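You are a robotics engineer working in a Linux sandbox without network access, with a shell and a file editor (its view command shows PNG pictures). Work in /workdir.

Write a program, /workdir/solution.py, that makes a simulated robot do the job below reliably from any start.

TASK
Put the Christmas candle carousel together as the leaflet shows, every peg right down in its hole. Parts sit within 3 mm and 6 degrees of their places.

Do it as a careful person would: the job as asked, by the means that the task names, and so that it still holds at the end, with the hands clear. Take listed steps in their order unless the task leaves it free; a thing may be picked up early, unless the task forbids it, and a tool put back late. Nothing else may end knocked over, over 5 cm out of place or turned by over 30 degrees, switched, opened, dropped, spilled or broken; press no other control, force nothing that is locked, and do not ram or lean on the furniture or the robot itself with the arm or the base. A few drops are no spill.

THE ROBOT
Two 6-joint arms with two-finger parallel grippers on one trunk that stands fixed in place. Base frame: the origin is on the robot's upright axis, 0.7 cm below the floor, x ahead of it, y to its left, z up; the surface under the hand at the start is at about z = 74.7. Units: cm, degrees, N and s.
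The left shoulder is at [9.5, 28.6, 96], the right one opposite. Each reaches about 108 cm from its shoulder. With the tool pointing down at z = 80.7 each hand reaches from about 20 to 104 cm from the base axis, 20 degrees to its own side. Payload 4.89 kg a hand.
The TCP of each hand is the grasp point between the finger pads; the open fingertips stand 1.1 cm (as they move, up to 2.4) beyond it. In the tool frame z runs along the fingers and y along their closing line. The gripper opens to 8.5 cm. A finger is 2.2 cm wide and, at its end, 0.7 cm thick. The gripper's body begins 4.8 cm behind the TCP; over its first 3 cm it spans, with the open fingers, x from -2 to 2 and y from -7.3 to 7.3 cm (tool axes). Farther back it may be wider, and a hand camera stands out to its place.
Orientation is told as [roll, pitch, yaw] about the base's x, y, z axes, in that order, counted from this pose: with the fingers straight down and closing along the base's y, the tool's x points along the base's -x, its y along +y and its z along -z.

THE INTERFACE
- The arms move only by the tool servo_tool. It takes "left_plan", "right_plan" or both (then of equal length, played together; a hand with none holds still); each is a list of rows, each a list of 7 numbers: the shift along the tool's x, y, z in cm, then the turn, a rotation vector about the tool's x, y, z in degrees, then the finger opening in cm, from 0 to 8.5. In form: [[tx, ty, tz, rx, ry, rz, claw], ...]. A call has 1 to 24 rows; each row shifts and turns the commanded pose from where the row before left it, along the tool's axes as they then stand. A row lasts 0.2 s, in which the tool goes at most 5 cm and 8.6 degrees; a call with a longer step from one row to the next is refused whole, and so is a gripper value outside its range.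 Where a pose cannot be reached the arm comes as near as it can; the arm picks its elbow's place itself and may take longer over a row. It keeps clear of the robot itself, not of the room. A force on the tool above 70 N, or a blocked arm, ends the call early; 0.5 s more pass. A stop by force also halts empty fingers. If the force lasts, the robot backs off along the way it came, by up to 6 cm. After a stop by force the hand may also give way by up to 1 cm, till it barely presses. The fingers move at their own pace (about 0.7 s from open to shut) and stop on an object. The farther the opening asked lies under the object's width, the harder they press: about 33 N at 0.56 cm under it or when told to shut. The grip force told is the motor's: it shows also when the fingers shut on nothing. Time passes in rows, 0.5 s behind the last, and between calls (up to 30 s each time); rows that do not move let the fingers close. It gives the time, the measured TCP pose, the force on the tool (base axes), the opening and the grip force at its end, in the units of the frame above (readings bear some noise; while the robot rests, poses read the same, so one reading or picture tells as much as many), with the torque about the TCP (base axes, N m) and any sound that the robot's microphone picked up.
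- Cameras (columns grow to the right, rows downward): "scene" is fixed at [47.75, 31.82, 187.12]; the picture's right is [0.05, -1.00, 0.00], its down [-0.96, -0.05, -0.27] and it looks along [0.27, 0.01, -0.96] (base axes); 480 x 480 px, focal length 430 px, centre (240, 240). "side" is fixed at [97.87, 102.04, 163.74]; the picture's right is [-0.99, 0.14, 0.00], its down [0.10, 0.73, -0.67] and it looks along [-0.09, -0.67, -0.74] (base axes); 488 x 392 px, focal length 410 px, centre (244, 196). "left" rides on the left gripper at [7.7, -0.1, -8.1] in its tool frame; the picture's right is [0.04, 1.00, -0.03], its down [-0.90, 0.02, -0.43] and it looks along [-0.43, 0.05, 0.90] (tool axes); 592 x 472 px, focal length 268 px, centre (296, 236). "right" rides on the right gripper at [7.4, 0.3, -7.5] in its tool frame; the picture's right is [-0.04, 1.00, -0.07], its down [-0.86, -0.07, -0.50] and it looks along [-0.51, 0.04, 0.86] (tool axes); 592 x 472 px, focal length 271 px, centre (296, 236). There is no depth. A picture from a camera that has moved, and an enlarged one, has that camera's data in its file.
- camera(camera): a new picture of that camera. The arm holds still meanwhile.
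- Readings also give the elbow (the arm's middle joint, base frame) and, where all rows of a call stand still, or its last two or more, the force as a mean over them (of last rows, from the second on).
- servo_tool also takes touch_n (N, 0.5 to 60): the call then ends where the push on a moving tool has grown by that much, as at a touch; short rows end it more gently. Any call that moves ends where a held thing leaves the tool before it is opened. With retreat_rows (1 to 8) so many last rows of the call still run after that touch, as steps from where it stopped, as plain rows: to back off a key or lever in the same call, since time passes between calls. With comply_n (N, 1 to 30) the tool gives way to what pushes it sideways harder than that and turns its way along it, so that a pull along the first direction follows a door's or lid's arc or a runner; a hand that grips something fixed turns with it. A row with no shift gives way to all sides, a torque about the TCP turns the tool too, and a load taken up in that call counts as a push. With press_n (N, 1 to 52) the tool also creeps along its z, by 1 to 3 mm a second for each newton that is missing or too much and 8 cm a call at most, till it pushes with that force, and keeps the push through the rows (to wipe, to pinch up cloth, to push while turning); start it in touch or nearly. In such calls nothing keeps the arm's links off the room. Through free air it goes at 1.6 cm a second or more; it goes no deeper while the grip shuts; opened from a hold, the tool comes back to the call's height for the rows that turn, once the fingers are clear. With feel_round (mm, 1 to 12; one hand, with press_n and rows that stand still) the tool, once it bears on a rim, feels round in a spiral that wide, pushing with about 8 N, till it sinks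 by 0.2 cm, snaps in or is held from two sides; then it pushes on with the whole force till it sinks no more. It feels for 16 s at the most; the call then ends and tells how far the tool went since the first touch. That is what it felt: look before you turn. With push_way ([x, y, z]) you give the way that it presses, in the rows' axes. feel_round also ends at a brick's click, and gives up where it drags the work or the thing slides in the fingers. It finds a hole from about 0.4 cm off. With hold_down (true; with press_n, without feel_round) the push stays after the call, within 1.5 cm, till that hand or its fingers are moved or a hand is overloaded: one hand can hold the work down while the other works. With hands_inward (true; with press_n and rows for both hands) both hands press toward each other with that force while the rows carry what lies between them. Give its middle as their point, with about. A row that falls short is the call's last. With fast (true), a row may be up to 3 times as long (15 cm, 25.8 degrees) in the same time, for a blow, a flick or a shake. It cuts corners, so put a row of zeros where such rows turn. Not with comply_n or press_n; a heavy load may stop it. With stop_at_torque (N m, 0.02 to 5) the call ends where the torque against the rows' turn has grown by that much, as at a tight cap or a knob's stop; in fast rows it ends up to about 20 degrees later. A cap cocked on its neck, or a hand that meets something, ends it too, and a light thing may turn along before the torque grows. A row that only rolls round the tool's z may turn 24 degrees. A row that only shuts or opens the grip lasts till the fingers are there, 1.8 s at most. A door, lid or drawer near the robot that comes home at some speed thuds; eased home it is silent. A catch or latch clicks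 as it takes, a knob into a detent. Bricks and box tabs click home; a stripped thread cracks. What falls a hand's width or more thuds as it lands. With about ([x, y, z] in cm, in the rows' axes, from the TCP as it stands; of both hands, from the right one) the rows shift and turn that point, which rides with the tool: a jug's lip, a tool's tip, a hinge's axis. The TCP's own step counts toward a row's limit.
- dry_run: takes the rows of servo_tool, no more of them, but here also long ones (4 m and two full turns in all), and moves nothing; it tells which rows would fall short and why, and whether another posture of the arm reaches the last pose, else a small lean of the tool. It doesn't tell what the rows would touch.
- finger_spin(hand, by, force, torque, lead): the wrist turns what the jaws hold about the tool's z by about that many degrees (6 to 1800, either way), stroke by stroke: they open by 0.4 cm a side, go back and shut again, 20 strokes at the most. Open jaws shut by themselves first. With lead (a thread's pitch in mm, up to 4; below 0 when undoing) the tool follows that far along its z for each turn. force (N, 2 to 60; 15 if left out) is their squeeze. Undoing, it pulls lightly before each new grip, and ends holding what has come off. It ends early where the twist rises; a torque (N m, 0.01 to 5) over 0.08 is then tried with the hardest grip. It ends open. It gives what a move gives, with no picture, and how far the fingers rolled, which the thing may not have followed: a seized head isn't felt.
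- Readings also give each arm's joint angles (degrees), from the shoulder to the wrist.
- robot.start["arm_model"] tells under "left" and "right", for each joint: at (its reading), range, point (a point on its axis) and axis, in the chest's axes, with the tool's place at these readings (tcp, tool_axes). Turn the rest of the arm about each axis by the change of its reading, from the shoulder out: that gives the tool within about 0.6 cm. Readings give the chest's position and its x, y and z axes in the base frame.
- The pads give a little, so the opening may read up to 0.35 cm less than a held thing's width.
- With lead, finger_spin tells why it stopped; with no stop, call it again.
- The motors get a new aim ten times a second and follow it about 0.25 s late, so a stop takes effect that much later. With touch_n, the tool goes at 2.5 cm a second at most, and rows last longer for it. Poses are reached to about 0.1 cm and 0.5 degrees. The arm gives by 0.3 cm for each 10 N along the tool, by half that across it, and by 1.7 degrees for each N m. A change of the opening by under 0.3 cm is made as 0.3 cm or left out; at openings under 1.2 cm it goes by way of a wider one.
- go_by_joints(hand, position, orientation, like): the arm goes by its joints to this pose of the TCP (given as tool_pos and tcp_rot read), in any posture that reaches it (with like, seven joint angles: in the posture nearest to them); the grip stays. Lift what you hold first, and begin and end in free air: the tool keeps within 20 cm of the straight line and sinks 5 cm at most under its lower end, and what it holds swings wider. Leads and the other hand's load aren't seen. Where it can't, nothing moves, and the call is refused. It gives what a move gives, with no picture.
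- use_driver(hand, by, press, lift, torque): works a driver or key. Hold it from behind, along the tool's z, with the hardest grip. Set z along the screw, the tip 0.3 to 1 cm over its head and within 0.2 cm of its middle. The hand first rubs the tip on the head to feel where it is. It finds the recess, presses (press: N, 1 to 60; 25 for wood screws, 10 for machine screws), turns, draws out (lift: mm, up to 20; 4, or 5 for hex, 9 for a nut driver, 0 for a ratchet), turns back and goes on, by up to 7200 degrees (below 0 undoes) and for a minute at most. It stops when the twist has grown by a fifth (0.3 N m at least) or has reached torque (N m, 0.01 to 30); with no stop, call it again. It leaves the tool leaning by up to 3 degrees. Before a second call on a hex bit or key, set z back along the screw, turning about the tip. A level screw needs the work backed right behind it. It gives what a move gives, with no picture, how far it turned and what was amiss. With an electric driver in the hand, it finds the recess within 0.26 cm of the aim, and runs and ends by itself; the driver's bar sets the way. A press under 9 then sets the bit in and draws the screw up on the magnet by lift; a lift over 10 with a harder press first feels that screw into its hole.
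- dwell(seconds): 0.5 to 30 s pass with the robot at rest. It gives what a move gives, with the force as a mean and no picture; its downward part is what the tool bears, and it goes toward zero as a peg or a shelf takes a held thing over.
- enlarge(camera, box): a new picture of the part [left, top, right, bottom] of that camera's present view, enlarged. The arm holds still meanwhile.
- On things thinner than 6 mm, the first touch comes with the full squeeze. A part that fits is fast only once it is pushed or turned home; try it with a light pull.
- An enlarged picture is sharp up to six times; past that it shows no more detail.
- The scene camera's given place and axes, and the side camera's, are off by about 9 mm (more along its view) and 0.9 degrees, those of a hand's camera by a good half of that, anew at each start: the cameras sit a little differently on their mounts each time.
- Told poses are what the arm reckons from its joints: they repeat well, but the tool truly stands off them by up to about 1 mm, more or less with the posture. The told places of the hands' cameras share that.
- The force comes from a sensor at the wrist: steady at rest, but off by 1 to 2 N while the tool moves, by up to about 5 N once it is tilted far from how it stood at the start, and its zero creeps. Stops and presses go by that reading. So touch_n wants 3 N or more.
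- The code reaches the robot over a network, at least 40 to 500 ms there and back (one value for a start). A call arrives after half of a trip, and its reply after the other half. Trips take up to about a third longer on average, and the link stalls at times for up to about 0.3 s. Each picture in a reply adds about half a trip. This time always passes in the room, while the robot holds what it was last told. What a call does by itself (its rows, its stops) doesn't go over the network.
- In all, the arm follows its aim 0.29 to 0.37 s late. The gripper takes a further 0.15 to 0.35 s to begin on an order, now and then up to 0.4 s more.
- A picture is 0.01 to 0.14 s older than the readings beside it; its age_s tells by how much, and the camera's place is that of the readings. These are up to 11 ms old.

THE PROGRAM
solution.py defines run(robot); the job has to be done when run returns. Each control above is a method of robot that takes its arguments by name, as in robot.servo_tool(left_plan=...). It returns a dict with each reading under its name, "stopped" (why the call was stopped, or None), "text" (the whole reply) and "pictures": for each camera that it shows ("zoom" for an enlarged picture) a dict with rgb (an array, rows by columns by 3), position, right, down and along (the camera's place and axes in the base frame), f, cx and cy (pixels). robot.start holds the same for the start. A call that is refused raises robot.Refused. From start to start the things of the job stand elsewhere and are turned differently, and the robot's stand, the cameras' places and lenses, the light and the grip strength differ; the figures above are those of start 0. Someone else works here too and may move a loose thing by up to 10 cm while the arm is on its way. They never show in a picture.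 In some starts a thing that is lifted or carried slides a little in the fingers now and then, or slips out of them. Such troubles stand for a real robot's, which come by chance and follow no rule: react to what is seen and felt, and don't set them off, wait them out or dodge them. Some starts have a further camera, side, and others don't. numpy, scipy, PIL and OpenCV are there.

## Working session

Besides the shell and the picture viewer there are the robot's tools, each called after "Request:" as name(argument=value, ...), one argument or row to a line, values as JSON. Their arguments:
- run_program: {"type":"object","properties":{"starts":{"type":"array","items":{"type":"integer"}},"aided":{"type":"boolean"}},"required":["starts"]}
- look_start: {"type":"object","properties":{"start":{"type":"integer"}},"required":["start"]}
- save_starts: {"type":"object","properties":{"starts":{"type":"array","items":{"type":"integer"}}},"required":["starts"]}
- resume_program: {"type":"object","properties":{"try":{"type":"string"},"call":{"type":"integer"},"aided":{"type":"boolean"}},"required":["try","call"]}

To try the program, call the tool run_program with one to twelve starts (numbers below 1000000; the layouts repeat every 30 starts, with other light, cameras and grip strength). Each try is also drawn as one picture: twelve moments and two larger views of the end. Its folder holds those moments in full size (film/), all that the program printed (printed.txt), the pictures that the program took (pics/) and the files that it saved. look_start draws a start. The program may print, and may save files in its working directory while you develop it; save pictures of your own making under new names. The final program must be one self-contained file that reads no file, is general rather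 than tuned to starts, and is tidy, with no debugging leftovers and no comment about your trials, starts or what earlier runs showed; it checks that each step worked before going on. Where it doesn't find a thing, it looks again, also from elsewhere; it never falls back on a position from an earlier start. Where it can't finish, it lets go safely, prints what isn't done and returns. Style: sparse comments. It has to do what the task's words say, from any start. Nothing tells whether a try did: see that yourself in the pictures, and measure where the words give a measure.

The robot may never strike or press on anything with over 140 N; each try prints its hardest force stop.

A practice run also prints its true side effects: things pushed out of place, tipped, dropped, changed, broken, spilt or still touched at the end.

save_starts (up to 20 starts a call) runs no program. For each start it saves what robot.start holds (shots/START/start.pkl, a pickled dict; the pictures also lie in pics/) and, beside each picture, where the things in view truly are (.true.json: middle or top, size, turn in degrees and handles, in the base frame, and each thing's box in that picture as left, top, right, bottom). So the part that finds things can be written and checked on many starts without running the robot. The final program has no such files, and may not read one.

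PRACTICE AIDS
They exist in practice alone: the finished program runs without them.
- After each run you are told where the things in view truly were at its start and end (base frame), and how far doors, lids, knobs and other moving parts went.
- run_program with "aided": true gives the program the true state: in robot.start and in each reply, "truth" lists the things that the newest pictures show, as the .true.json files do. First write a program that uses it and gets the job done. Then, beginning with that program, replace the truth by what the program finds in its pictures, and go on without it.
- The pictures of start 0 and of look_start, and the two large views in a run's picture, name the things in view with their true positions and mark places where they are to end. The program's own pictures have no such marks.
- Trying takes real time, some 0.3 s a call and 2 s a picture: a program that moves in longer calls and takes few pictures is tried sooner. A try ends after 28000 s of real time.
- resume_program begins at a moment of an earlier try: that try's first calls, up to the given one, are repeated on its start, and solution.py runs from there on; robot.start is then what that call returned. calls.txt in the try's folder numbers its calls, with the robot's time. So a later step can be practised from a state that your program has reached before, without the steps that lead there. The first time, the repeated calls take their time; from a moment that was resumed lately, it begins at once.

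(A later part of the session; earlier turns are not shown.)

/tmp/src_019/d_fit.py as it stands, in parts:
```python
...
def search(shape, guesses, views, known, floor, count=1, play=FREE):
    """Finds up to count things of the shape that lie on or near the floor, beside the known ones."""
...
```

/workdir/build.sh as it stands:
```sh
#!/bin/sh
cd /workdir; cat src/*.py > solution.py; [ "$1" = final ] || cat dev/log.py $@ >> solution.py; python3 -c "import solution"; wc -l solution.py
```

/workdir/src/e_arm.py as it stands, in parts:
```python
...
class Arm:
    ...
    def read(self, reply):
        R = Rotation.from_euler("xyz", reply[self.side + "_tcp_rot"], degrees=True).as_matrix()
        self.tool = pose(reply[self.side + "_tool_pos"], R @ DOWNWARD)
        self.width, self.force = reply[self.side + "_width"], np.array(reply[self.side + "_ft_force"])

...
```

View /workdir/runs/023_start198/film.png

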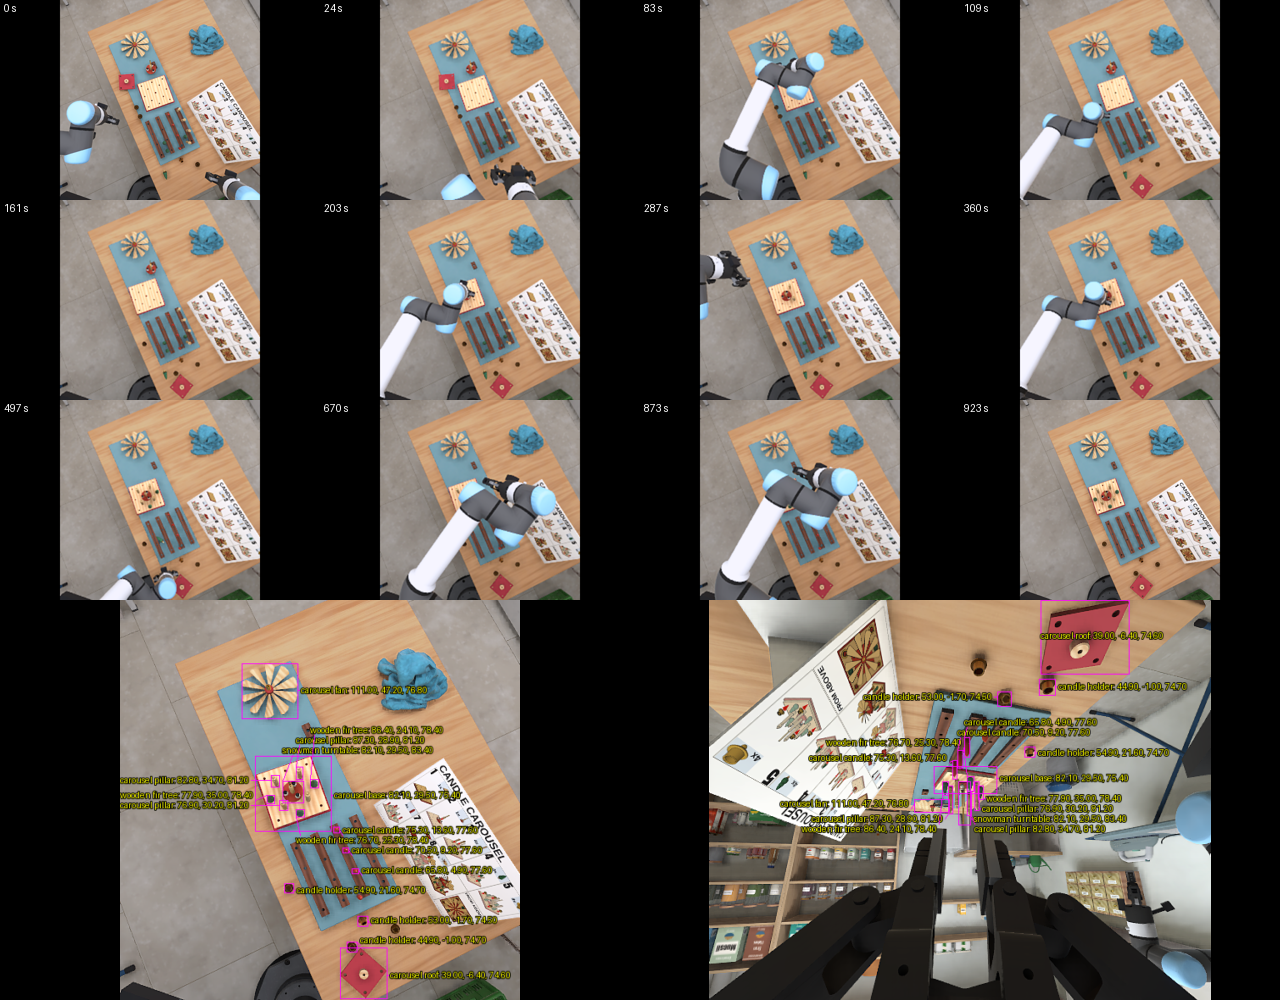

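```bash
cd /workdir && d=runs/023_start198; awk -F'[][ ]' '$2>=338 && $2<=384' $d/log.txt | cut -c1-200; grep "^\[424.*views" $d/log.txt; ls $d/film; cat dev/zoomfit.py
```

```text
[338 472 645]    servo {'touch_n': 6}  F [0.2, 0.9, 1.0] w 3.92
[338 472 645] seize tree@[66.4  0.1 77.4] t1 
[339 474 649]     left w 2.33 F [0.2 0.9 1. ]
[339 474 649]    -> lean 10 w 2.33 q [-28.  -2.   9. 103.]
[342 478 656]    fit measure group [86] d [ 0.17 -0.02 -0.01] [ 0. -0.  0.] sup 0.81 shown 0.33
[342 478 656]    fit aligned group [87] d [-0.05  0.09 -0.03] [ 0.  0. -0.] sup 0.78 shown 0.57
[342 478 656]    fit find_held tree [86, 87] d [ 0.04  0.01 -0.  ] [-0.1  0.2  0. ] sup 0.76 shown 1.52
[342 478 656]    fit find_held tree [86, 87] d [ 0.03 -0.    0.  ] [-0.1  0.1  0. ] sup 0.76 shown 1.52
[342 478 656] press_in   
[344 482 663]    servo {'touch_n': 6} stopped in row 8 ( F [0.0, 0.2, 1.6] w 2.33
[344 482 663]    -> True off [-0.03 -0.01 -0.02] q [-5.  7.  7. 46.]
[345 483 667] take tree@[42.3  4.5 74.4] t99 
[349 490 677]    fit examine tree [88, 89] d [ 0.01 -0.02  0.03] [ 0.3  0.3 -0. ] sup 0.79 shown 2.00
[351 494 681]    fit take tree [88, 89, 90] d [ 0.   -0.01 -0.01] [-0.  -0.1  0. ] sup 0.82 shown 3.00
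[351 494 681]    fit take tree [90] d [ 0.01  0.   -0.02] [ 0.  -0.2  0. ] sup 0.86 shown 1.00
[353 497 684]    servo {'touch_n': 6}  F [0.2, 1.0, 0.8] w 3.92
[353 497 684] seize tree@[42.3  4.5 74.4] t99 
[354 500 687]     left w 2.23 F [0.2 0.8 1. ]
[354 500 687]    -> lean 100 w 2.23 q [-30.  -0.  -1.  63.]
[354 500 687] regrip 
[360 512 705]    fit find_held tree [91, 92] d [ 0.01  0.14 -0.14] [ 0.3 -5.1 -0. ] sup 0.79 shown 1.66
[360 512 705]    fit find_held tree [91, 92] d [ 0.03  0.16 -0.  ] [ 0.2 -0.5  0. ] sup 0.72 shown 1.62
[362 517 711]    servo {'touch_n': 5}  F [-0.6, -2.3, -0.6] w 2.33
[362 517 711] seize tree@[ 66.   13.6 106.3] t71  
[363 519 713]     right w 0.72 F [ 0.  -1.8  0.2]
[364 520 715] take tree@[ 66.   13.6 106.3] t71 
[368 528 727]    fit examine tree [93, 94] d [ 0.07  0.02 -0.06] [-0.4  3.5 -0. ] sup 0.85 shown 1.34
[370 531 733]    fit take tree [93, 94, 95] d [ 0.   -0.03 -0.02] [0.2 0.5 0. ] sup 0.87 shown 2.33
[370 531 733]    fit take tree [95] d [-0.   -0.01  0.02] [ 0.  -0.2  0. ] sup 0.90 shown 0.98
[372 535 737]    servo {'touch_n': 6}  F [0.4, 1.6, -0.3] w 3.92
[372 535 737] seize tree@[ 66.   13.6 106.2] t75 
[373 537 740]     left w 2.28 F [ 0.   1.9 -0.5]
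[373 537 740]    -> lean 45 w 2.28 q [ -5. -21. -22.  44.]
[378 548 758]    fit measure group [96] d [ 0.01 -0.23  0.03] [ 0.  -0.  -0.2] sup 0.76 shown 0.47
[378 548 758]    fit aligned group [97] d [-0.17  0.18  0.01] [-0.  0.  0.] sup 0.84 shown 0.95
[378 548 758]    fit find_held tree [96, 97] d [ 0.11 -0.09 -0.06] [ 0.  0. -0.] sup 0.80 shown 1.37
[378 548 758]    fit find_held tree [96, 97] d [ 0.1  -0.08 -0.06] [ 0.   0.2 -0. ] sup 0.80 shown 1.36
[378 548 758] press_in   
[380 552 764]    servo {'touch_n': 6} stopped in row 8 ( F [-0.4, 1.4, 1.9] w 2.28
[380 552 764]    -> True off [-0.01  0.02 -0.02] q [ 18.  27. -38. -51.]
[381 553 771] shove tree@[60.3 13.6 75.5] t100 
[381 553 787] push tree@[60.3 13.6 75.5] t100    
[383 579 814]    servo {'touch_n': 6} stopped in row 3 ( F [0.7, 0.5, 0.6] w 1.76
[383 579 814] !! SETBACK the tree can't be pushed on 
[383 579 814] survey
[424 607 868]    views [98, 99, 100, 101, 102, 103, 104] scale 0.962 base@[82.1 29.6 75.4] t0 mat z 74.47 seated 7 loose 11 fan@[111.   47.3  76.7] t2 m0.74; candle@[75.3 13.7 77.3] t1 m0.72; candle@[65.8  4.8 77.4] t1 m0.67; candle@[70.5  9.3 77.4] t1 m0.68; candle@[59.1  1.4 77.4] t1 m0.61; holder@[ 53.5 -11.5  74.7] t0 m0.77; holder@[52.9 -1.7 74.4] t47 m0.66; roof@[39.  -6.3 74.6] t0 m0.75; holder@[44.9 -1.  74.7] t1 m0.74; holder@[54.9 21.6 74.7] t0 m0.81; tree@[60.2 13.6 75.5] t100 m0.67
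00_0s.png
01_24s.png
02_83s.png
03_109s.png
04_161s.png
05_203s.png
06_287s.png
07_360s.png
08_497s.png
09_670s.png
10_873s.png
11_923s.png
# zoomfit.py START call [call...] : crops around the fitted part, raw and with outline
from rl import *
d=rundir(sys.argv[1]); rows=[]; R=float(os.environ.get('R',2.6)); S=int(os.environ.get('S',330))
for call,who,kind,T,ids,Ts in fits(d):
    if str(call) in sys.argv[2:] and who in ('find_held','examine') or (who=='take' and len(ids)>1 and str(call) in sys.argv[2:]):
        row=[]
        for n,VT in zip(ids,Ts):
            v,r=rview(d,n); v=v.moved(VT); b=mkbench(r); t=Thing(b.shapes[kind],T); c=t.centre
            ahead=unit(c-v.eye); right=unit(np.cross(ahead,UP)); Rm=np.c_[right,np.cross(ahead,right),ahead]; f=S/2/R*norm(c-v.eye); K=lambda f,c:np.array([[f,0,c[0]],[0,f,c[1]],[0,0,1]])
            im=cv2.warpPerspective(v.rgb,K(f,[S/2]*2)@Rm.T@v.T[:3,:3]@np.linalg.inv(K(v.f,v.centre)),(S,S),flags=cv2.INTER_CUBIC)
            w=View(im,pose(v.eye,Rm),f,[S/2]*2,None); im2=im.copy(); hand=Thing(gripper(round(r['width']*10)),r['tool'])
            for u in w.project(vis(t,v.eye,[hand],.15)): cv2.circle(im2,tuple(int(x) for x in (u*16).round()),16,(255,0,255),-1,cv2.LINE_AA,4)
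            for u in w.project(vis(hand,v.eye,[t],.15)): cv2.circle(im2,tuple(int(x) for x in (np.clip(u,-99,999)*16).round()),16,(0,255,0),-1,cv2.LINE_AA,4)
            row+=[im,im2]
        rows.append(row)
save('v/a.png',rows)
```

```bash
cd /workdir && python3 - <<'E'
import sys; sys.path.insert(0,'dev'); from ed import sub
sub('e',"if claw is not None and claw > self.claw and height","if claw not in (None, self.claw) and height")
E
grep -H "slipped" runs/0*/log.txt | cut -c1-120; cat src/d_fit.py; sed -n '1,/^class Camera/p;/^def dark_spots/,$p' src/c_view.py
```

```text
runs/016_start140/log.txt:[65 129 200] !! SETBACK the roof has slipped out of the fingers 
runs/019_start179/log.txt:[112 128 221] !! SETBACK the turntable has slipped out of the fingers 
runs/021_start198/log.txt:[65 98 178] !! SETBACK the roof has slipped out of the fingers 
runs/021_start198/log.txt:[1663 2467 3978] !! SETBACK the roof has slipped out of the fingers 
# ---------------------------------------------------------------- fitting shapes to pictures

FREE = (2, 2, 2, 25, 25, 25)
FLAT = (2, 2, 0.04, 0, 0, 5)


def edge_offsets(view, points, normals, colours, reach):
    """How far outward of each outline point the picture's edge lies, and how clear that edge is."""
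    pixel = max(norm(points - view.eye).mean() / view.f, 0.03)
    step = max(pixel / 2, reach / 20)
    steps = np.arange(-int(reach / step) - 6, int(reach / step) + 7) * step
    lines = points[:, None] + steps[:, None] * normals[:, None]
    slope = norm(ndimage.gaussian_filter1d(tones(view.sample(lines)), 1.6, axis=1, order=1)) * 2
    inner = likeness(hues(cv2.blur(view.sample(lines - (pixel + 0.06) * normals[:, None]), (3, 1))), colours[:, None])
    peak = (slope >= np.roll(slope, 1, 1)) & (slope > np.roll(slope, -1, 1)) & (abs(steps) <= reach)
    merit = peak * slope / (slope + 25) * (0.3 + 0.7 * inner) * (1 - 0.6 * (steps / reach) ** 2)
    rows, best = np.arange(len(points)), merit[:, 1:-1].argmax(1) + 1
    before, at, after = (slope[rows, best + i] for i in (-1, 0, 1))
    offsets = steps[best] + step * np.clip((after - before) / (4 * at - 2 * (before + after) + 1e-6), -0.5, 0.5)
    return offsets, peak[rows, best] * at ** 2 / (at ** 2 + 30) * (0.3 + 0.7 * inner[rows, best])


def fit(thing, views, others=(), reaches=(0.6, 0.35, 0.2), play=FREE):
    """Moves the thing, by about play in its own axes, till its outline lies on the views' edges; gives a mark.

    Notes on the thing how many outlines' worth of it show, and the share of that which the edges support.
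    """
    start, stiffness = thing.T, 1 / (np.square(play) + 1e-9)
    for reach in reaches:
        rows = [np.zeros((0, 11))]
        for view in views:
            points, normals, colours = thing.outline(view.eye, 0.2)
            shown = view.look_up(view.valid, points) > 0
            for other in others:
                if other is not thing:
                    shown[shown] = ~other.hides(view.eye, points[shown])
            if shown.sum() > 4:
                points, normals = points[shown], normals[shown]
                offsets, clear = edge_offsets(view, points, normals, colours[shown], reach)
                blur = np.hypot(view.doubt, norm(points - view.eye) / view.f / 2)
                points, normals = apply(inverse(thing.T), points), normals @ thing.T[:3, :3]
                rows.append(np.c_[normals, np.radians(np.cross(points, normals)), offsets, clear, blur,
                                  clear / blur ** 2 / (1 + len(points) / 40), np.full(len(points), 1 / len(shown))])
        rows = np.vstack(rows)
        slopes, (offsets, clear, blur, weights, share) = rows[:, :6], rows[:, 6:].T
        misses, pull = offsets, stiffness * offset(thing.T, start)
        for width in np.geomspace(reach, reach / 4, 6):
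            weighted = slopes.T * weights / (1 + (misses / np.maximum(width, blur)) ** 2) ** 2
            step = np.linalg.solve(weighted @ slopes + np.diag(stiffness), weighted @ offsets + pull)
            misses = offsets - slopes @ step
        thing.T = nudged(thing.T, step * [1, 1, 1, 1, 1, thing.kind not in ROUND])
    thing.shown = share.sum()
    thing.support = (share * clear * np.exp(-(misses / blur / 2) ** 2)).sum() / (thing.shown + 1e-3)
    return thing.mark


def refit(thing, views, others, steps, enough=1.0, **options):
    """Fits the thing from each of several steps away, and keeps the best."""
    tried = []
    for step in steps:
        tried.append(Thing(thing.shape, nudged(thing.T @ pose(thing.shape.centre), step) @ pose(-thing.shape.centre)))
        fit(tried[-1], views, [other for other in others if other is not thing], **options)
        if tried[-1].support > enough:
            break
    best = max(tried, key=lambda t: t.mark)
    thing.T, thing.shown, thing.support = best.T, best.shown, best.support
    return thing.mark


def aligned(view, group, others=(), **options):
    """The view with its camera moved so that it agrees with a thing whose pose is known."""
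    twin = Thing(group.shape, group.T)
    fit(twin, [view], others, **options)
    return view.moved(group.T @ inverse(twin.T) @ view.T)


def realigned(view, group):
    """As aligned, for a camera that may be a few centimetres and degrees off."""
    points, normals, _ = group.outline(view.eye, 0.6)
    shown = view.look_up(view.valid, points) > 0
    points, normals = points[shown], normals[shown]
    directions = np.round(bearing(view.project(points + 0.1 * normals) - view.project(points)) / 22.5).astype(int) % 8
    pivot, best = pose(points.mean(0), view.T[:3, :3]), view.T

    def agreement(T):
        u, v = view.moved(T).pixels(points)
        return view.edges[directions, v, u].mean()

    for spread in (1.4, 1, 0.7, 0.5, 0.3, 0.15):
        steps = RANDOM.normal(0, spread, (1000, 6)) * [1, 1, 0.7, 0.4, 0.4, 0.5]
        best = max([best] + [nudged(pivot, step) @ inverse(pivot) @ best for step in steps], key=agreement)
    return aligned(view.moved(best), group)


def rate(shape, guesses, views):
    """A quick mark, from 0 to 1, for each of many guesses: a centre, a z axis and a y axis."""
    points, normals, colours = shape.templates
    both = np.concatenate([points, points - 0.2 * normals], 1) - shape.centre
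    both = np.concatenate([both, np.ones_like(both[..., :1])], 2).astype(np.float32).transpose(0, 2, 1)
    normals, count = normals.astype(np.float32).transpose(0, 2, 1), points.shape[1]
    total, seen = np.zeros(len(guesses)), np.full(len(guesses), 0.5)
    for view in views:
        inside = np.flatnonzero(view.look_up(view.valid, guesses[:, 0]))
        lens = np.array([[view.f, 0, view.centre[0] + 0.5], [0, view.f, view.centre[1] + 0.5], [0, 0, 1]]) @ view.T[:3, :3].T
        for i in np.array_split(inside, len(inside) // 1500 + 1):
            centre, axis, side = guesses[i].transpose(1, 0, 2)
            k = np.zeros(len(i), int)
            if shape.kind in ROUND:
                side = unit(np.cross(axis, view.eye - centre) + 1e-7)
                k = np.round(angle(axis, view.eye - centre) / 5).astype(int)
            P = (lens @ np.stack([np.cross(side, axis), side, axis, centre - view.eye], 2)).astype(np.float32)
            q = P @ both[k]
            x, y = (np.clip(q[:, j] / np.maximum(q[:, 2], 1), 0, float(view.size[j] - 1)).astype(np.int32) for j in (0, 1))
            n = (P[:, :2, :3] - P[:, :2, 3:] / P[:, 2:, 3:] * P[:, 2:, :3]) @ normals[k]
            direction = (np.arctan2(n[:, 1], n[:, 0]) * np.float32(8 / np.pi) + np.float32(8.5)).astype(np.int32) & 7
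            at, area = y * int(view.size[0]) + x, int(view.size.prod())
            edge = view.edges.take(direction * area + at[:, :count]).astype(np.float32)
            colour = view.colours.take(colours[k] * area + at[:, count:]).astype(np.float32)
            total[i] += ((edge + 40) * (colour + 50)).mean(1) / (295 * 305)
            seen[i] += 1
    return total / seen


def squared_up(centres, axes, sides):
    axes = unit(axes)
    return np.stack([centres, axes, unit(np.cross(axes, np.cross(sides, axes)))], -2)


def climb(shape, guesses, views, count, level):
    """Climbs from the best guesses to the best marks; gives up to count things, each lying otherwise."""
    def distinct(most):
        order = np.argsort(-marks)[:5000]
        ends, picked = np.c_[guesses[order, 0], guesses[order, 1] * shape.radius], []
        while len(order) and len(picked) < most:
            picked.append(order[0])
            apart = norm(ends - ends[0]) > 1
            order, ends = order[apart], ends[apart]
        return guesses[picked]

    marks = rate(shape, guesses, views)
    guesses = distinct(16 * count)
    for spread in (0.5, 0.4, 0.3, 0.22, 0.15, 0.1):
        noise = RANDOM.normal(0, spread, (32, *guesses.shape)) / [[1], [shape.radius], [shape.radius]]
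        noise[0] = 0
        if level:
            noise[..., 1, :] = noise[..., 2] = 0
        trials = squared_up(*np.moveaxis(guesses + noise, 2, 0))
        marks = rate(shape, trials.reshape(-1, 3, 3), views).reshape(32, -1)
        guesses, marks = trials[marks.argmax(0), np.arange(len(guesses))], marks.max(0)
    return [Thing(shape, pose(c, np.c_[np.cross(y, z), y, z]) @ pose(-shape.centre)) for c, z, y in distinct(count)]


def level_guesses(centres, bearings):
    return np.stack([centres, np.broadcast_to(UP, centres.shape), heading(bearings + 90)], 1)


def colour_guesses(shape, colour, views, space, levels, tries):
    """Guesses that rest on one of the levels, upright or not, with the pieces of that colour where the views show it."""
    seen = np.array([view.look_up(view.valid, space) for view in views])
    votes = sum(s * (v.look_up(v.colours[COLOUR_NAMES.index(colour)], space) / 255) for s, v in zip(seen, views))
    spots = space[votes > 0.45 * np.maximum(seen.sum(0), 1.5)]
    corners = np.vstack([piece.points for piece in shape.pieces if piece.colour == colour])
    anchor = RANDOM.choice(corners[:, 2], (3, tries)).mean(0)[:, None] - shape.centre[2]
    axes = unit(RANDOM.normal(0, 1, (tries, 3)) * [1, 1, 0.5] + UP * RANDOM.choice([0, 0, 2, 1e3, 1e3], (tries, 1)))
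    centres = RANDOM.choice(spots if len(spots) else space, tries) + RANDOM.normal(0, 0.3, (tries, 3)) - axes * anchor
    tilts = np.arange(0, 181, 5)
    depths = [((shape.centre - shape.points) @ turn([0, a, 0])[2]).max() for a in tilts]
    centres[:, 2] = RANDOM.choice(levels, tries) + np.interp(angle(axes, UP), tilts, depths)
    return squared_up(centres, axes, RANDOM.normal(0, 1, (tries, 3)))


def search(shape, guesses, views, known, floor, count=1, play=FREE):
    """Finds up to count things of the shape that lie on or near the floor, beside the known ones."""
    def possible(thing, slack):
        return -slack < thing.points[:, 2].min() - floor < 4 + slack and not any(t.overlaps(thing) for t in known + found)

    found, options = [], climb(shape, guesses, views, 6 + 5 * count, play is FLAT)
    if shape.kind in ("holder", "candle"):
        options += [Thing(shape, t.T @ shape.flip) for t in options]
    for _ in range(count):
        options = [t for t in options if possible(t, 2)]
        marks = [fit(t, views, known + found, (0.2,) if found else (0.6, 0.35, 0.2), play)
                 * possible(t, 0.7) * (0.8 if t.axis[2] < -0.6 and t.kind != "pillar" else 1) for t in options]
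        if not options or max(marks) < (0.33 if len(views) > 1 else 0.15):
            break
        found.append(options.pop(np.argmax(marks)))
    return found


# ---------------------------------------------------------------- pictures

class View:
    """A picture with its camera's pose; pixel centres lie at whole coordinates."""

    def __init__(self, rgb, T, f, centre, valid, doubt=0.04):
        self.rgb, self.T, self.f, self.centre = rgb, T, f, np.asarray(centre, float)
        self.size = np.array(rgb.shape[1::-1])
        self.valid, self.doubt = valid, doubt

    @property
    def eye(self):
        return self.T[:3, 3]

    def moved(self, T):
        return View(self.rgb, T, self.f, self.centre, self.valid, self.doubt)

    def project(self, points):
        q = (points - self.eye) @ self.T[:3, :3]
        return q[..., :2] / np.maximum(q[..., 2:], 0.5) * self.f + self.centre

    def ground(self, pixels, z):
        d = (np.asarray(pixels, float) - self.centre) / self.f
        d = d @ self.T[:3, :2].T + self.T[:3, 2]
        return self.eye + d * (z - self.eye[2]) / np.minimum(d[..., 2:], -1e-3)

    def pixels(self, points):
        return np.clip(self.project(points) + 0.5, 0, self.size - 1).astype(int).T

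    def look_up(self, image, points):
        u, v = self.pixels(points)
        return image[v, u]

    def sample(self, points):
        return cv2.remap(self.rgb, self.project(points).astype(np.float32), None, cv2.INTER_LINEAR)

    def in_strips(self, work):
        """Eight maps of the picture, made strip by strip to spare memory."""
        maps = np.empty((8, *self.rgb.shape[:2]), np.uint8)
        for row in range(0, len(self.rgb), 128):
            maps[:, row:row + 128] = np.array(work(self.rgb[max(row - 8, 0):row + 136]))[:, min(row, 8):][:, :128]
        return maps

    @cached_property
    def colours(self):
        return self.in_strips(colour_maps)

    @cached_property
    def edges(self):
        return self.in_strips(edge_maps)


def tones(rgb):
    return np.sqrt(rgb.astype(np.float32) + 10) * 23


def hues(rgb):
    return cv2.cvtColor(rgb.astype(np.float32) / 255, cv2.COLOR_RGB2HSV)


def colour_maps(rgb):
    """For each colour, how well each pixel has it."""
    hsv = hues(cv2.blur(rgb, (2, 2)))
    return [(likeness(hsv, i) * 255).astype(np.uint8) for i in range(len(COLOURS))]


def edge_maps(rgb):
    """For eight directions, how near each pixel lies to a clear edge across that direction."""
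    smooth = cv2.GaussianBlur(tones(rgb), (0, 0), 0.7)
    dx, dy = (cv2.Sobel(smooth, -1, *order, scale=1 / 8) for order in ((1, 0), (0, 1)))
    xx, yy, xy = (cv2.transform(a * b, np.ones((1, 3))) for a, b in ((dx, dx), (dy, dy), (dx, dy)))
    maps = []
    for a in np.arange(8) * np.pi / 4:
        along = ((xx - yy) * float(np.cos(a)) + xy * float(2 * np.sin(a))) / (xx + yy + 70)
        sharp = (np.maximum(along, 0) ** 2 * 255).astype(np.uint8)
        maps.append(sum(cv2.dilate(sharp, np.ones((k, k))) // 4 for k in (1, 3, 5, 9)))
    return maps


def likeness(hsv, colour):
    """From 1, where the pixels have the colour of that number, to 0."""
    limits = np.array(list(COLOURS.values()), np.float32)[colour]
    off = abs(hsv - limits[..., :3])
    hue = np.minimum(off[..., 0], 360 - off[..., 0])
    excess = np.maximum((hue - limits[..., 3]) / 100, np.maximum(off[..., 1] - limits[..., 4], off[..., 2] - limits[..., 5]))
    return np.clip(1 - excess / 0.11, 0, 1)


def camera_pose(picture):
    axes = np.array([picture["right"], picture["down"], picture["along"]]).T
    return pose(picture["position"], Rotation.from_matrix(axes).as_matrix())


class Camera:
def dark_spots(view, z):
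    """Centres of the small dark spots that lie on something bright."""
    reach = int(view.f / (view.eye[2] - z) * 0.8) * 2 + 3
    grey = cv2.GaussianBlur(view.rgb[..., 1].astype(np.float32), (0, 0), 0.7)
    around = cv2.morphologyEx(grey, cv2.MORPH_CLOSE, np.ones((reach, reach)))
    ratio = grey / (around + 1)
    labels, _ = ndimage.label((ratio < 0.62) & (around > 70))
    spots = []
    for i, (rows, columns) in enumerate(ndimage.find_objects(labels), 1):
        box = np.s_[max(rows.start - 2, 0):rows.stop + 2, max(columns.start - 2, 0):columns.stop + 2]
        if 5 < min(labels[box].shape) and max(labels[box].shape) < reach + 6:
            weight = np.clip(0.75 - ratio[box], 0, 0.25) * ndimage.binary_dilation(labels[box] == i)
            spots.append(np.add(ndimage.center_of_mass(weight), (box[0].start, box[1].start))[::-1])
    return np.reshape(spots, (-1, 2))


def find_holes(view, z):
    """Pixels of the base's holes in the order of PATTERN (NaN where unseen), or None."""
    spots = dark_spots(view, z)
    flat = view.ground(spots, z) @ [1, 1j, 0]
    pattern = PATTERN @ [1, 1j, 0]
    best, found = 8.0, None
    for i, j in np.argwhere(abs(abs(flat[:, None] - flat) / abs(pattern[5]) - 1) < 0.2):
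        spin = (flat[j] - flat[i]) / pattern[5]
        gaps = abs((flat[i] + spin * pattern)[:, None] - flat)
        score = np.clip(1 - gaps.min(1) ** 2 / 1.5, 0, 1).sum()
        if score > best:
            best, found = score, np.where(gaps.min(1)[:, None] < 1, spots[gaps.argmin(1)], np.nan)
    return found


def board_guess(view, holes, z):
    """Level pose and scale of the base from its holes in one view."""
    seen = ~np.isnan(holes[:, 0])
    spin, middle = np.polyfit(PATTERN[seen] @ [1, 1j, 0], view.ground(holes[seen], z) @ [1, 1j, 0], 1)
    return pose([middle.real, middle.imag, z], turn(UP * np.angle(spin, deg=True))), abs(spin)


def hole_sighting(view, board):
    """Holes seen in the view: their places on a base that lies about as given, and their pixels."""
    holes = find_holes(view, board[2, 3])
    if holes is None:
        return None
    seen = ~np.isnan(holes[:, 0])
    quarter = np.round(offset(board, board_guess(view, holes, board[2, 3])[0])[5] / 90)
    return PATTERN[seen] @ turn(UP * 90 * quarter).T, holes[seen]


def calibrate(views, board, scale):
    """Finds the error of a hand camera's mount, and the base's pose and scale, from views of its holes."""
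    seen = [(v, *s) for v in views for s in [hole_sighting(v, board)] if s]
    if len(seen) < 4:
        raise Setback("the base's holes are not seen well enough")

    def misses(x):
        T, slips = nudged(board, x[6:12]), x[13:].reshape(-1, 6)
        pixels = [(v.moved(nudged(v.T, x[:6] + slip)).project(apply(T, P * x[12])) - q).ravel() / 0.3
                  for (v, P, q), slip in zip(seen, slips)]
        return np.concatenate([*pixels, (slips / 0.04).ravel(), x[:6] / 0.8])

    x = least_squares(misses, np.r_[np.zeros(12), scale, np.zeros(6 * len(seen))], loss="soft_l1", f_scale=2, max_nfev=60).x
    return nudged(np.eye(4), x[:6]), nudged(board, x[6:12]), x[12]
```

```bash
cd /workdir && grep -H "Looking again" runs/01[2-9]*/printed.txt runs/02*/printed.txt | grep -v "test drop\|not found\|fell short" | sed 's/runs.//; s/.printed.txt:Looking again: the//' | sort | uniq -c
```

```text
      1 013_start60 tree is no longer where it was
      1 013_start73 pillar is no longer where it was
      7 014_start60 fan does not go in
      6 014_start76 fan does not go in
      7 014_start82 fan does not go in
      1 015_start110 tree is no longer where it was
      1 015_start122 fan has slipped out of the fingers
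      1 015_start129 base can't be pushed
      1 015_start130 base can't be pushed
      1 015_start130 holder is no longer where it was
      1 015_start130 roof is no longer where it was
      4 015_start130 tree is no longer where it was
      6 016_start140 fingers missed the roof
      1 016_start140 roof has slipped out of the fingers
      1 019_start173 fan has slipped out of the fingers
      1 019_start173 holder has slipped out of the fingers
      1 019_start177 fan has slipped out of the fingers
      2 019_start179 turntable has slipped out of the fingers
      1 020_start180 holder has slipped out of the fingers
      1 020_start190 base can't be pushed on
      1 020_start190 pillar can't be gripped
      1 020_start190 roof is no longer where it was
      1 020_start202 candle is no longer where it was
      1 021_start187 fan has slipped out of the fingers
      1 021_start187 tree has slipped out of the fingers
      1 021_start189 base can't be pushed on
      1 021_start198 fingers met something
      2 021_start198 roof has slipped out of the fingers
      1 021_start198 turntable is no longer where it was
      1 021_start205 holder is no longer where it was
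      1 023_start198 pillar has slipped out of the fingers
      1 023_start198 tree can't be pushed on
```

```bash
cd /workdir && python3 - <<'E'
import re,glob
for d in ['015_start122','019_start173','019_start177','021_start187','019_start179','016_start140','021_start198','020_start180','023_start198']:
    L=open(f'runs/{d}/log.txt').read().split('\n'); calls={int(l.split()[0]):float(l.split()[1]) for l in open(f'runs/{d}/calls.txt') if l.split()[0].isdigit()}
    nth=0
    for i,l in enumerate(L):
        if ' seize ' in l:
            nth+=1
            kind=re.search(r'seize (\w+)@(\[.*\])',l); 
            for j in range(i+1,min(i+25,len(L))):
                if any(k in L[j] for k in ('-> True','DROP',' take ',' push ',' move_base')): break
                if L[j].endswith('survey'):
                    n0=int(l[1:].split()[0]); n1=int(L[j][1:].split()[0]); v=next((x for x in L[j:] if ' views ' in x),'')
                    print(d,'#%d'%nth,kind.group(1),kind.group(2),L[i+2].split(']',1)[1].strip(),'calls',n1-n0-1,'t %.1f'%(calls.get(n1,0)-calls[n0+1]),'->',re.findall(kind.group(1)+r'@(\[[^]]*\] t\d+)',v)); break
E
```

```text
015_start122 #22 fan [103.5  67.2  78.4] -> lean 25 w 1.57 q [ 23.  25.  -5. -11.] calls 1 t 2.9 -> ['[103.1  67.   78.5] t3']
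019_start173 #12 holder [41.6 12.8 75.8] -> lean 0 w 1.79 q [-22.   1.  -0.   3.] calls 1 t 2.1 -> ['[34.8 12.6 74.7] t1', '[41.8 12.8 75.8] t1']
019_start173 #20 fan [108.   50.8  76.7] -> lean 30 w 1.43 q [ 14.  30.  -6. -10.] calls 1 t 2.0 -> ['[108.1  50.7  76.7] t0']
019_start177 #23 fan [106.4  63.8  76.7] -> lean 30 w 1.61 q [ 21.  30.  -5. -10.] calls 1 t 2.2 -> ['[106.7  63.9  76.7] t0']
021_start187 #11 tree [61.1 16.9 76.5] -> lean 10 w 2.38 q [ 10.  18. -58. 122.] calls 1 t 2.0 -> ['[60.7 16.4 76.5] t84']
021_start187 #20 holder [40.3 13.5 74.8] -> lean 20 w 1.83 q [ -6. -11. -24.  63.] calls 4 t 14.5 -> ['[35.6  6.8 74.8] t48']
021_start187 #29 fan [111.1  59.3  77.1] -> lean 45 w 1.48 q [18. 45. -5. -4.] calls 1 t 1.9 -> ['[111.1  59.6  77.1] t0']
019_start179 #1 turntable [99.9 37.6 82.7] -> lean 15 w 0.56 q [  6.  15.  -3. -10.] calls 1 t 1.9 -> ['[112.7  33.6  75.3] t101']
019_start179 #2 turntable [112.6  33.6  75.3] -> lean 130 w 6.28 q [  9.  27. -14. -46.] calls 1 t 1.7 -> ['[105.4  37.2  81. ] t22']
016_start140 #1 roof [89.9 30.7 76.5] -> lean 0 w 2.52 q [  1.  -0.   0. -19.] calls 2 t 10.2 -> ['[ 65.1 -25.6  76.9] t0']
016_start140 #23 roof [ 65.3 -25.7  77. ] survey calls 1 t 1.8 -> ['[ 65.1 -25.6  76.9] t0']
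016_start140 #24 roof [ 65.1 -25.6  76.9] survey calls 1 t 1.7 -> ['[ 65.1 -25.6  76.9] t0']
016_start140 #25 roof [ 65.1 -25.6  77. ] survey calls 1 t 1.7 -> ['[ 65.1 -25.6  76.9] t0']
016_start140 #26 roof [ 65.4 -25.7  77. ] survey calls 1 t 1.7 -> ['[ 65.1 -25.6  76.9] t0']
016_start140 #27 roof [ 65.1 -25.6  76.9] survey calls 1 t 2.0 -> ['[ 65.1 -25.6  76.9] t0']
021_start198 #1 roof [87.  44.  75.6] -> lean 0 w 2.4 q [ 11.  -0.   0. -10.] calls 1 t 2.4 -> ['[86.7 43.6 75.7] t1']
021_start198 #96 roof [86.2 43.  75.7] -> lean 0 w 2.4 q [10. -0.  0. 36.] calls 1 t 2.3 -> ['[86.3 43.  75.7] t1']
020_start180 #20 holder [42.  11.2 77.3] -> lean 10 w 1.92 q [-25. -10.   1.  -7.] calls 1 t 1.8 -> ['[68.6 40.1 77.3] t0', '[69.5  1.6 77.3] t1', '[71.5 49.5 76. ] t108', '[42.  10.9 77.3] t0']
023_start198 #7 pillar [70.2  0.1 80.4] -> lean 0 w 1.4 q [-23.  -0.  -0.   2.] calls 1 t 1.8 -> ['[74.9  4.5 80.5] t0', '[70.2  0.1 80.5] t0']
```

```bash
cd /workdir && ./build.sh final; awk 'length>120' solution.py | wc -l; awk 'length>120 {print FILENAME":"FNR": "$0}' src/*.py | sed 's/src.//'; python3 -m pyflakes solution.py 2>&1 | head; python3 - <<'E'
import ast,re,collections
s=open('/workdir/solution.py').read(); t=ast.parse(s)
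names=[n.name for n in ast.walk(t) if isinstance(n,(ast.FunctionDef,ast.ClassDef))]+[x.id for n in t.body if isinstance(n,ast.Assign) for x in ast.walk(n.targets[0]) if isinstance(x,ast.Name)]+list({n.attr for n in ast.walk(t) if isinstance(n,ast.Attribute) and isinstance(n.ctx,ast.Store)})
print([n for n in names if len(re.findall(r'\b'+n+r'\b',s))<2])
for f in ast.walk(t):
    if isinstance(f,ast.FunctionDef):
        st={x.id for x in ast.walk(f) if isinstance(x,ast.Name) and isinstance(x.ctx,ast.Store)}|{a.arg for a in f.args.args}; ld={x.id for x in ast.walk(f) if isinstance(x,ast.Name) and isinstance(x.ctx,ast.Load)}
        if st-ld-{'_','self'}: print(f.name,st-ld)
E
```

```text
1651 solution.py
34
b_shapes.py:30: HOLES = {"turntable": [(0, 0)], "pillar": fourfold(3.84, 3.84), "tree": fourfold(7.2, 0), "holder": fourfold(7.01, 7.01)}
b_shapes.py:34:                   ("red", lathe((1.21, 3.27), (1.82, 3.27))), ("wood", lathe((1.82, 0.665), (9.75, 0.665), (10.35, 0.36))),
b_shapes.py:43:                ("brass", lathe((0.96, 1.04), (1.31, 1.43), (1.36, 1.43))), ("brass", lathe((1.36, 0.955), (2.685, 0.955))),
b_shapes.py:53:             ("brown", slab(2.46, 1.34, 0, 1.15) + (16.7, -8.65, 0)), ("wood", lathe((0, 0.3), (1.3, 0.3), at=(32.45, -3.35))),
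b_shapes.py:55:             *(("hole", lathe((1.15, 0.74 if i == 1 else 0.45), at=h)) for i, row in enumerate(RACK_HOLES) for h in row)],
b_shapes.py:57: LEAFLET = [("white", np.array([(x, y - t, z) for x in (-21, 21) for y, z in ((0, 0.5), (-15, 26.5)) for t in (0, 0.2)]))]
b_shapes.py:69:     link = [(y + 0.15, tip - 3.9), (y + 1.4, tip - 3.7), (y + 3.2, tip - 5.2), (6.4 + y / 4, -7.3), (5.5, -9.5), (0.8, -9.5)]
b_shapes.py:70:     finger = [grid([-1.1, 1.1], [y, y + 0.7], [tip - 3.8, tip]), grid([-0.75, 0.75], [y + 0.7, y + 1.35], [tip - 3.8, tip - 0.6]),
b_shapes.py:72:     body = [slab(2, y + 1.6, -9.5, -4.6), lathe((-20, 4.5), (-9.2, 4.3))[::3], grid([-5.9, -3], [-2.1, 2.1], [-12.8, -8.2]),
b_shapes.py:134:                     points += [np.linspace(a, b, int(norm(a - b) / 0.7) + 2) for a, b in itertools.combinations(corners, 2)]
c_view.py:85:     excess = np.maximum((hue - limits[..., 3]) / 100, np.maximum(off[..., 1] - limits[..., 4], off[..., 2] - limits[..., 5]))
c_view.py:113:         tiles = [self.robot.enlarge(camera=self.name, box=[int(v) for v in (*corner, *(corner + tile))])["pictures"]["zoom"]
c_view.py:192:     x = least_squares(misses, np.r_[np.zeros(12), scale, np.zeros(6 * len(seen))], loss="soft_l1", f_scale=2, max_nfev=60).x
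d_fit.py:104:         lens = np.array([[view.f, 0, view.centre[0] + 0.5], [0, view.f, view.centre[1] + 0.5], [0, 0, 1]]) @ view.T[:3, :3].T
d_fit.py:113:             x, y = (np.clip(q[:, j] / np.maximum(q[:, 2], 1), 0, float(view.size[j] - 1)).astype(np.int32) for j in (0, 1))
d_fit.py:158:     """Guesses that rest on one of the levels, upright or not, with the pieces of that colour where the views show it."""
d_fit.py:175:         return -slack < thing.points[:, 2].min() - floor < 4 + slack and not any(t.overlaps(thing) for t in known + found)
e_arm.py:95:         return angles, self.upper + self.fore - reach[..., 0], np.stack([elbow, first, middle, last], -2) + self.shoulder
e_arm.py:109:         ball = np.vstack([heading(np.arange(0, 360, 45)) * 6 - UP * 4.5, heading(np.arange(0, 360, 120)) * 2.5 - UP * 7])
e_arm.py:152:         self.aim = pose(self.tool[:3, 3], (chunk[-1] if norm(miss[3:]) < 1 else self.tool)[:3, :3]) if why else chunk[-1]
f_plan.py:9:            "tree": [(0.2, 1.54, 2.43, 2.38), (-1.35, 0.3, 0.96, 0.76)], "holder": [(-1.35, 0.2, 0.96, 0.76), (-0.7, 0.2, 0.96, 0.76)]}
f_plan.py:39:             if np.isfinite(cost[i]) and not any(p.contains(apply(inverse(T), surface), 0.8 if k > 3 else -0.08) for k, p in enumerate(pieces)):
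f_plan.py:84:     """The best pose for a push along the frame's x, with the fingertips behind a spot of the first choice that serves."""
f_plan.py:97:     """For each source and target, both a pose and its terrain: the cost of that move, the grip and the pose it refers to."""
g_bench.py:8: TELLTALES = {"roof": "red", "fan": "red", "turntable": "red", "tree": "green", "candle": "red", "holder": "brass", "pillar": "wood"}
g_bench.py:103:         self.loose = [part for part in self.loose if fit(part, views, self.things) > 0.5 and not self.note_if_seated(part)]
g_bench.py:111:                 guesses = colour_guesses(self.shapes[kind], colour, views, free, levels, 300000 if kind == "pillar" else 50000)
g_bench.py:128:         return points, sum(ndimage.distance_transform_edt(np.pad(level.reshape(256, 128), 1), 0.5) for level in (table, mat))[1:-1, 1:-1].ravel()
h_job.py:10: FEET = {"turntable": (0.85, 0.93), "pillar": (2.1, 1.5), "tree": (0.82, 0.76), "holder": (0.82, 0.76), "candle": (2, 1.34)}
h_job.py:64:             self.look_from(apply(mat, target), apply(mat, eye + RANDOM.uniform(-3, 3, 3) * [1, 1, 0]), yaw + bearing(mat[:3, 0]), terrain)
h_job.py:260:         slides = [offset(part.T @ pose(part.shape.centre), nudged(arm.tool, step) @ arm.held.T @ pose(part.shape.centre))
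h_job.py:278:         return place, Thing(gripper(round((width + ROOM_TO_TAKE) * 10)), place @ pose(UP * (reach - fingertip(width) - back)))
h_job.py:326:         side = aligned(side, carousel, bench.loose + [part, arm.hand], reaches=(0.4, 0.2), play=(0.15, 0.15, 0.15, 0, 0, 0))
h_job.py:395:         costs = best_moves(self.arm, bench.shapes[kind], [(p.T, self.terrain(p)) for p in parts] + station, targets + station)[0]
python3.13: No module named pyflakes
['run']
```

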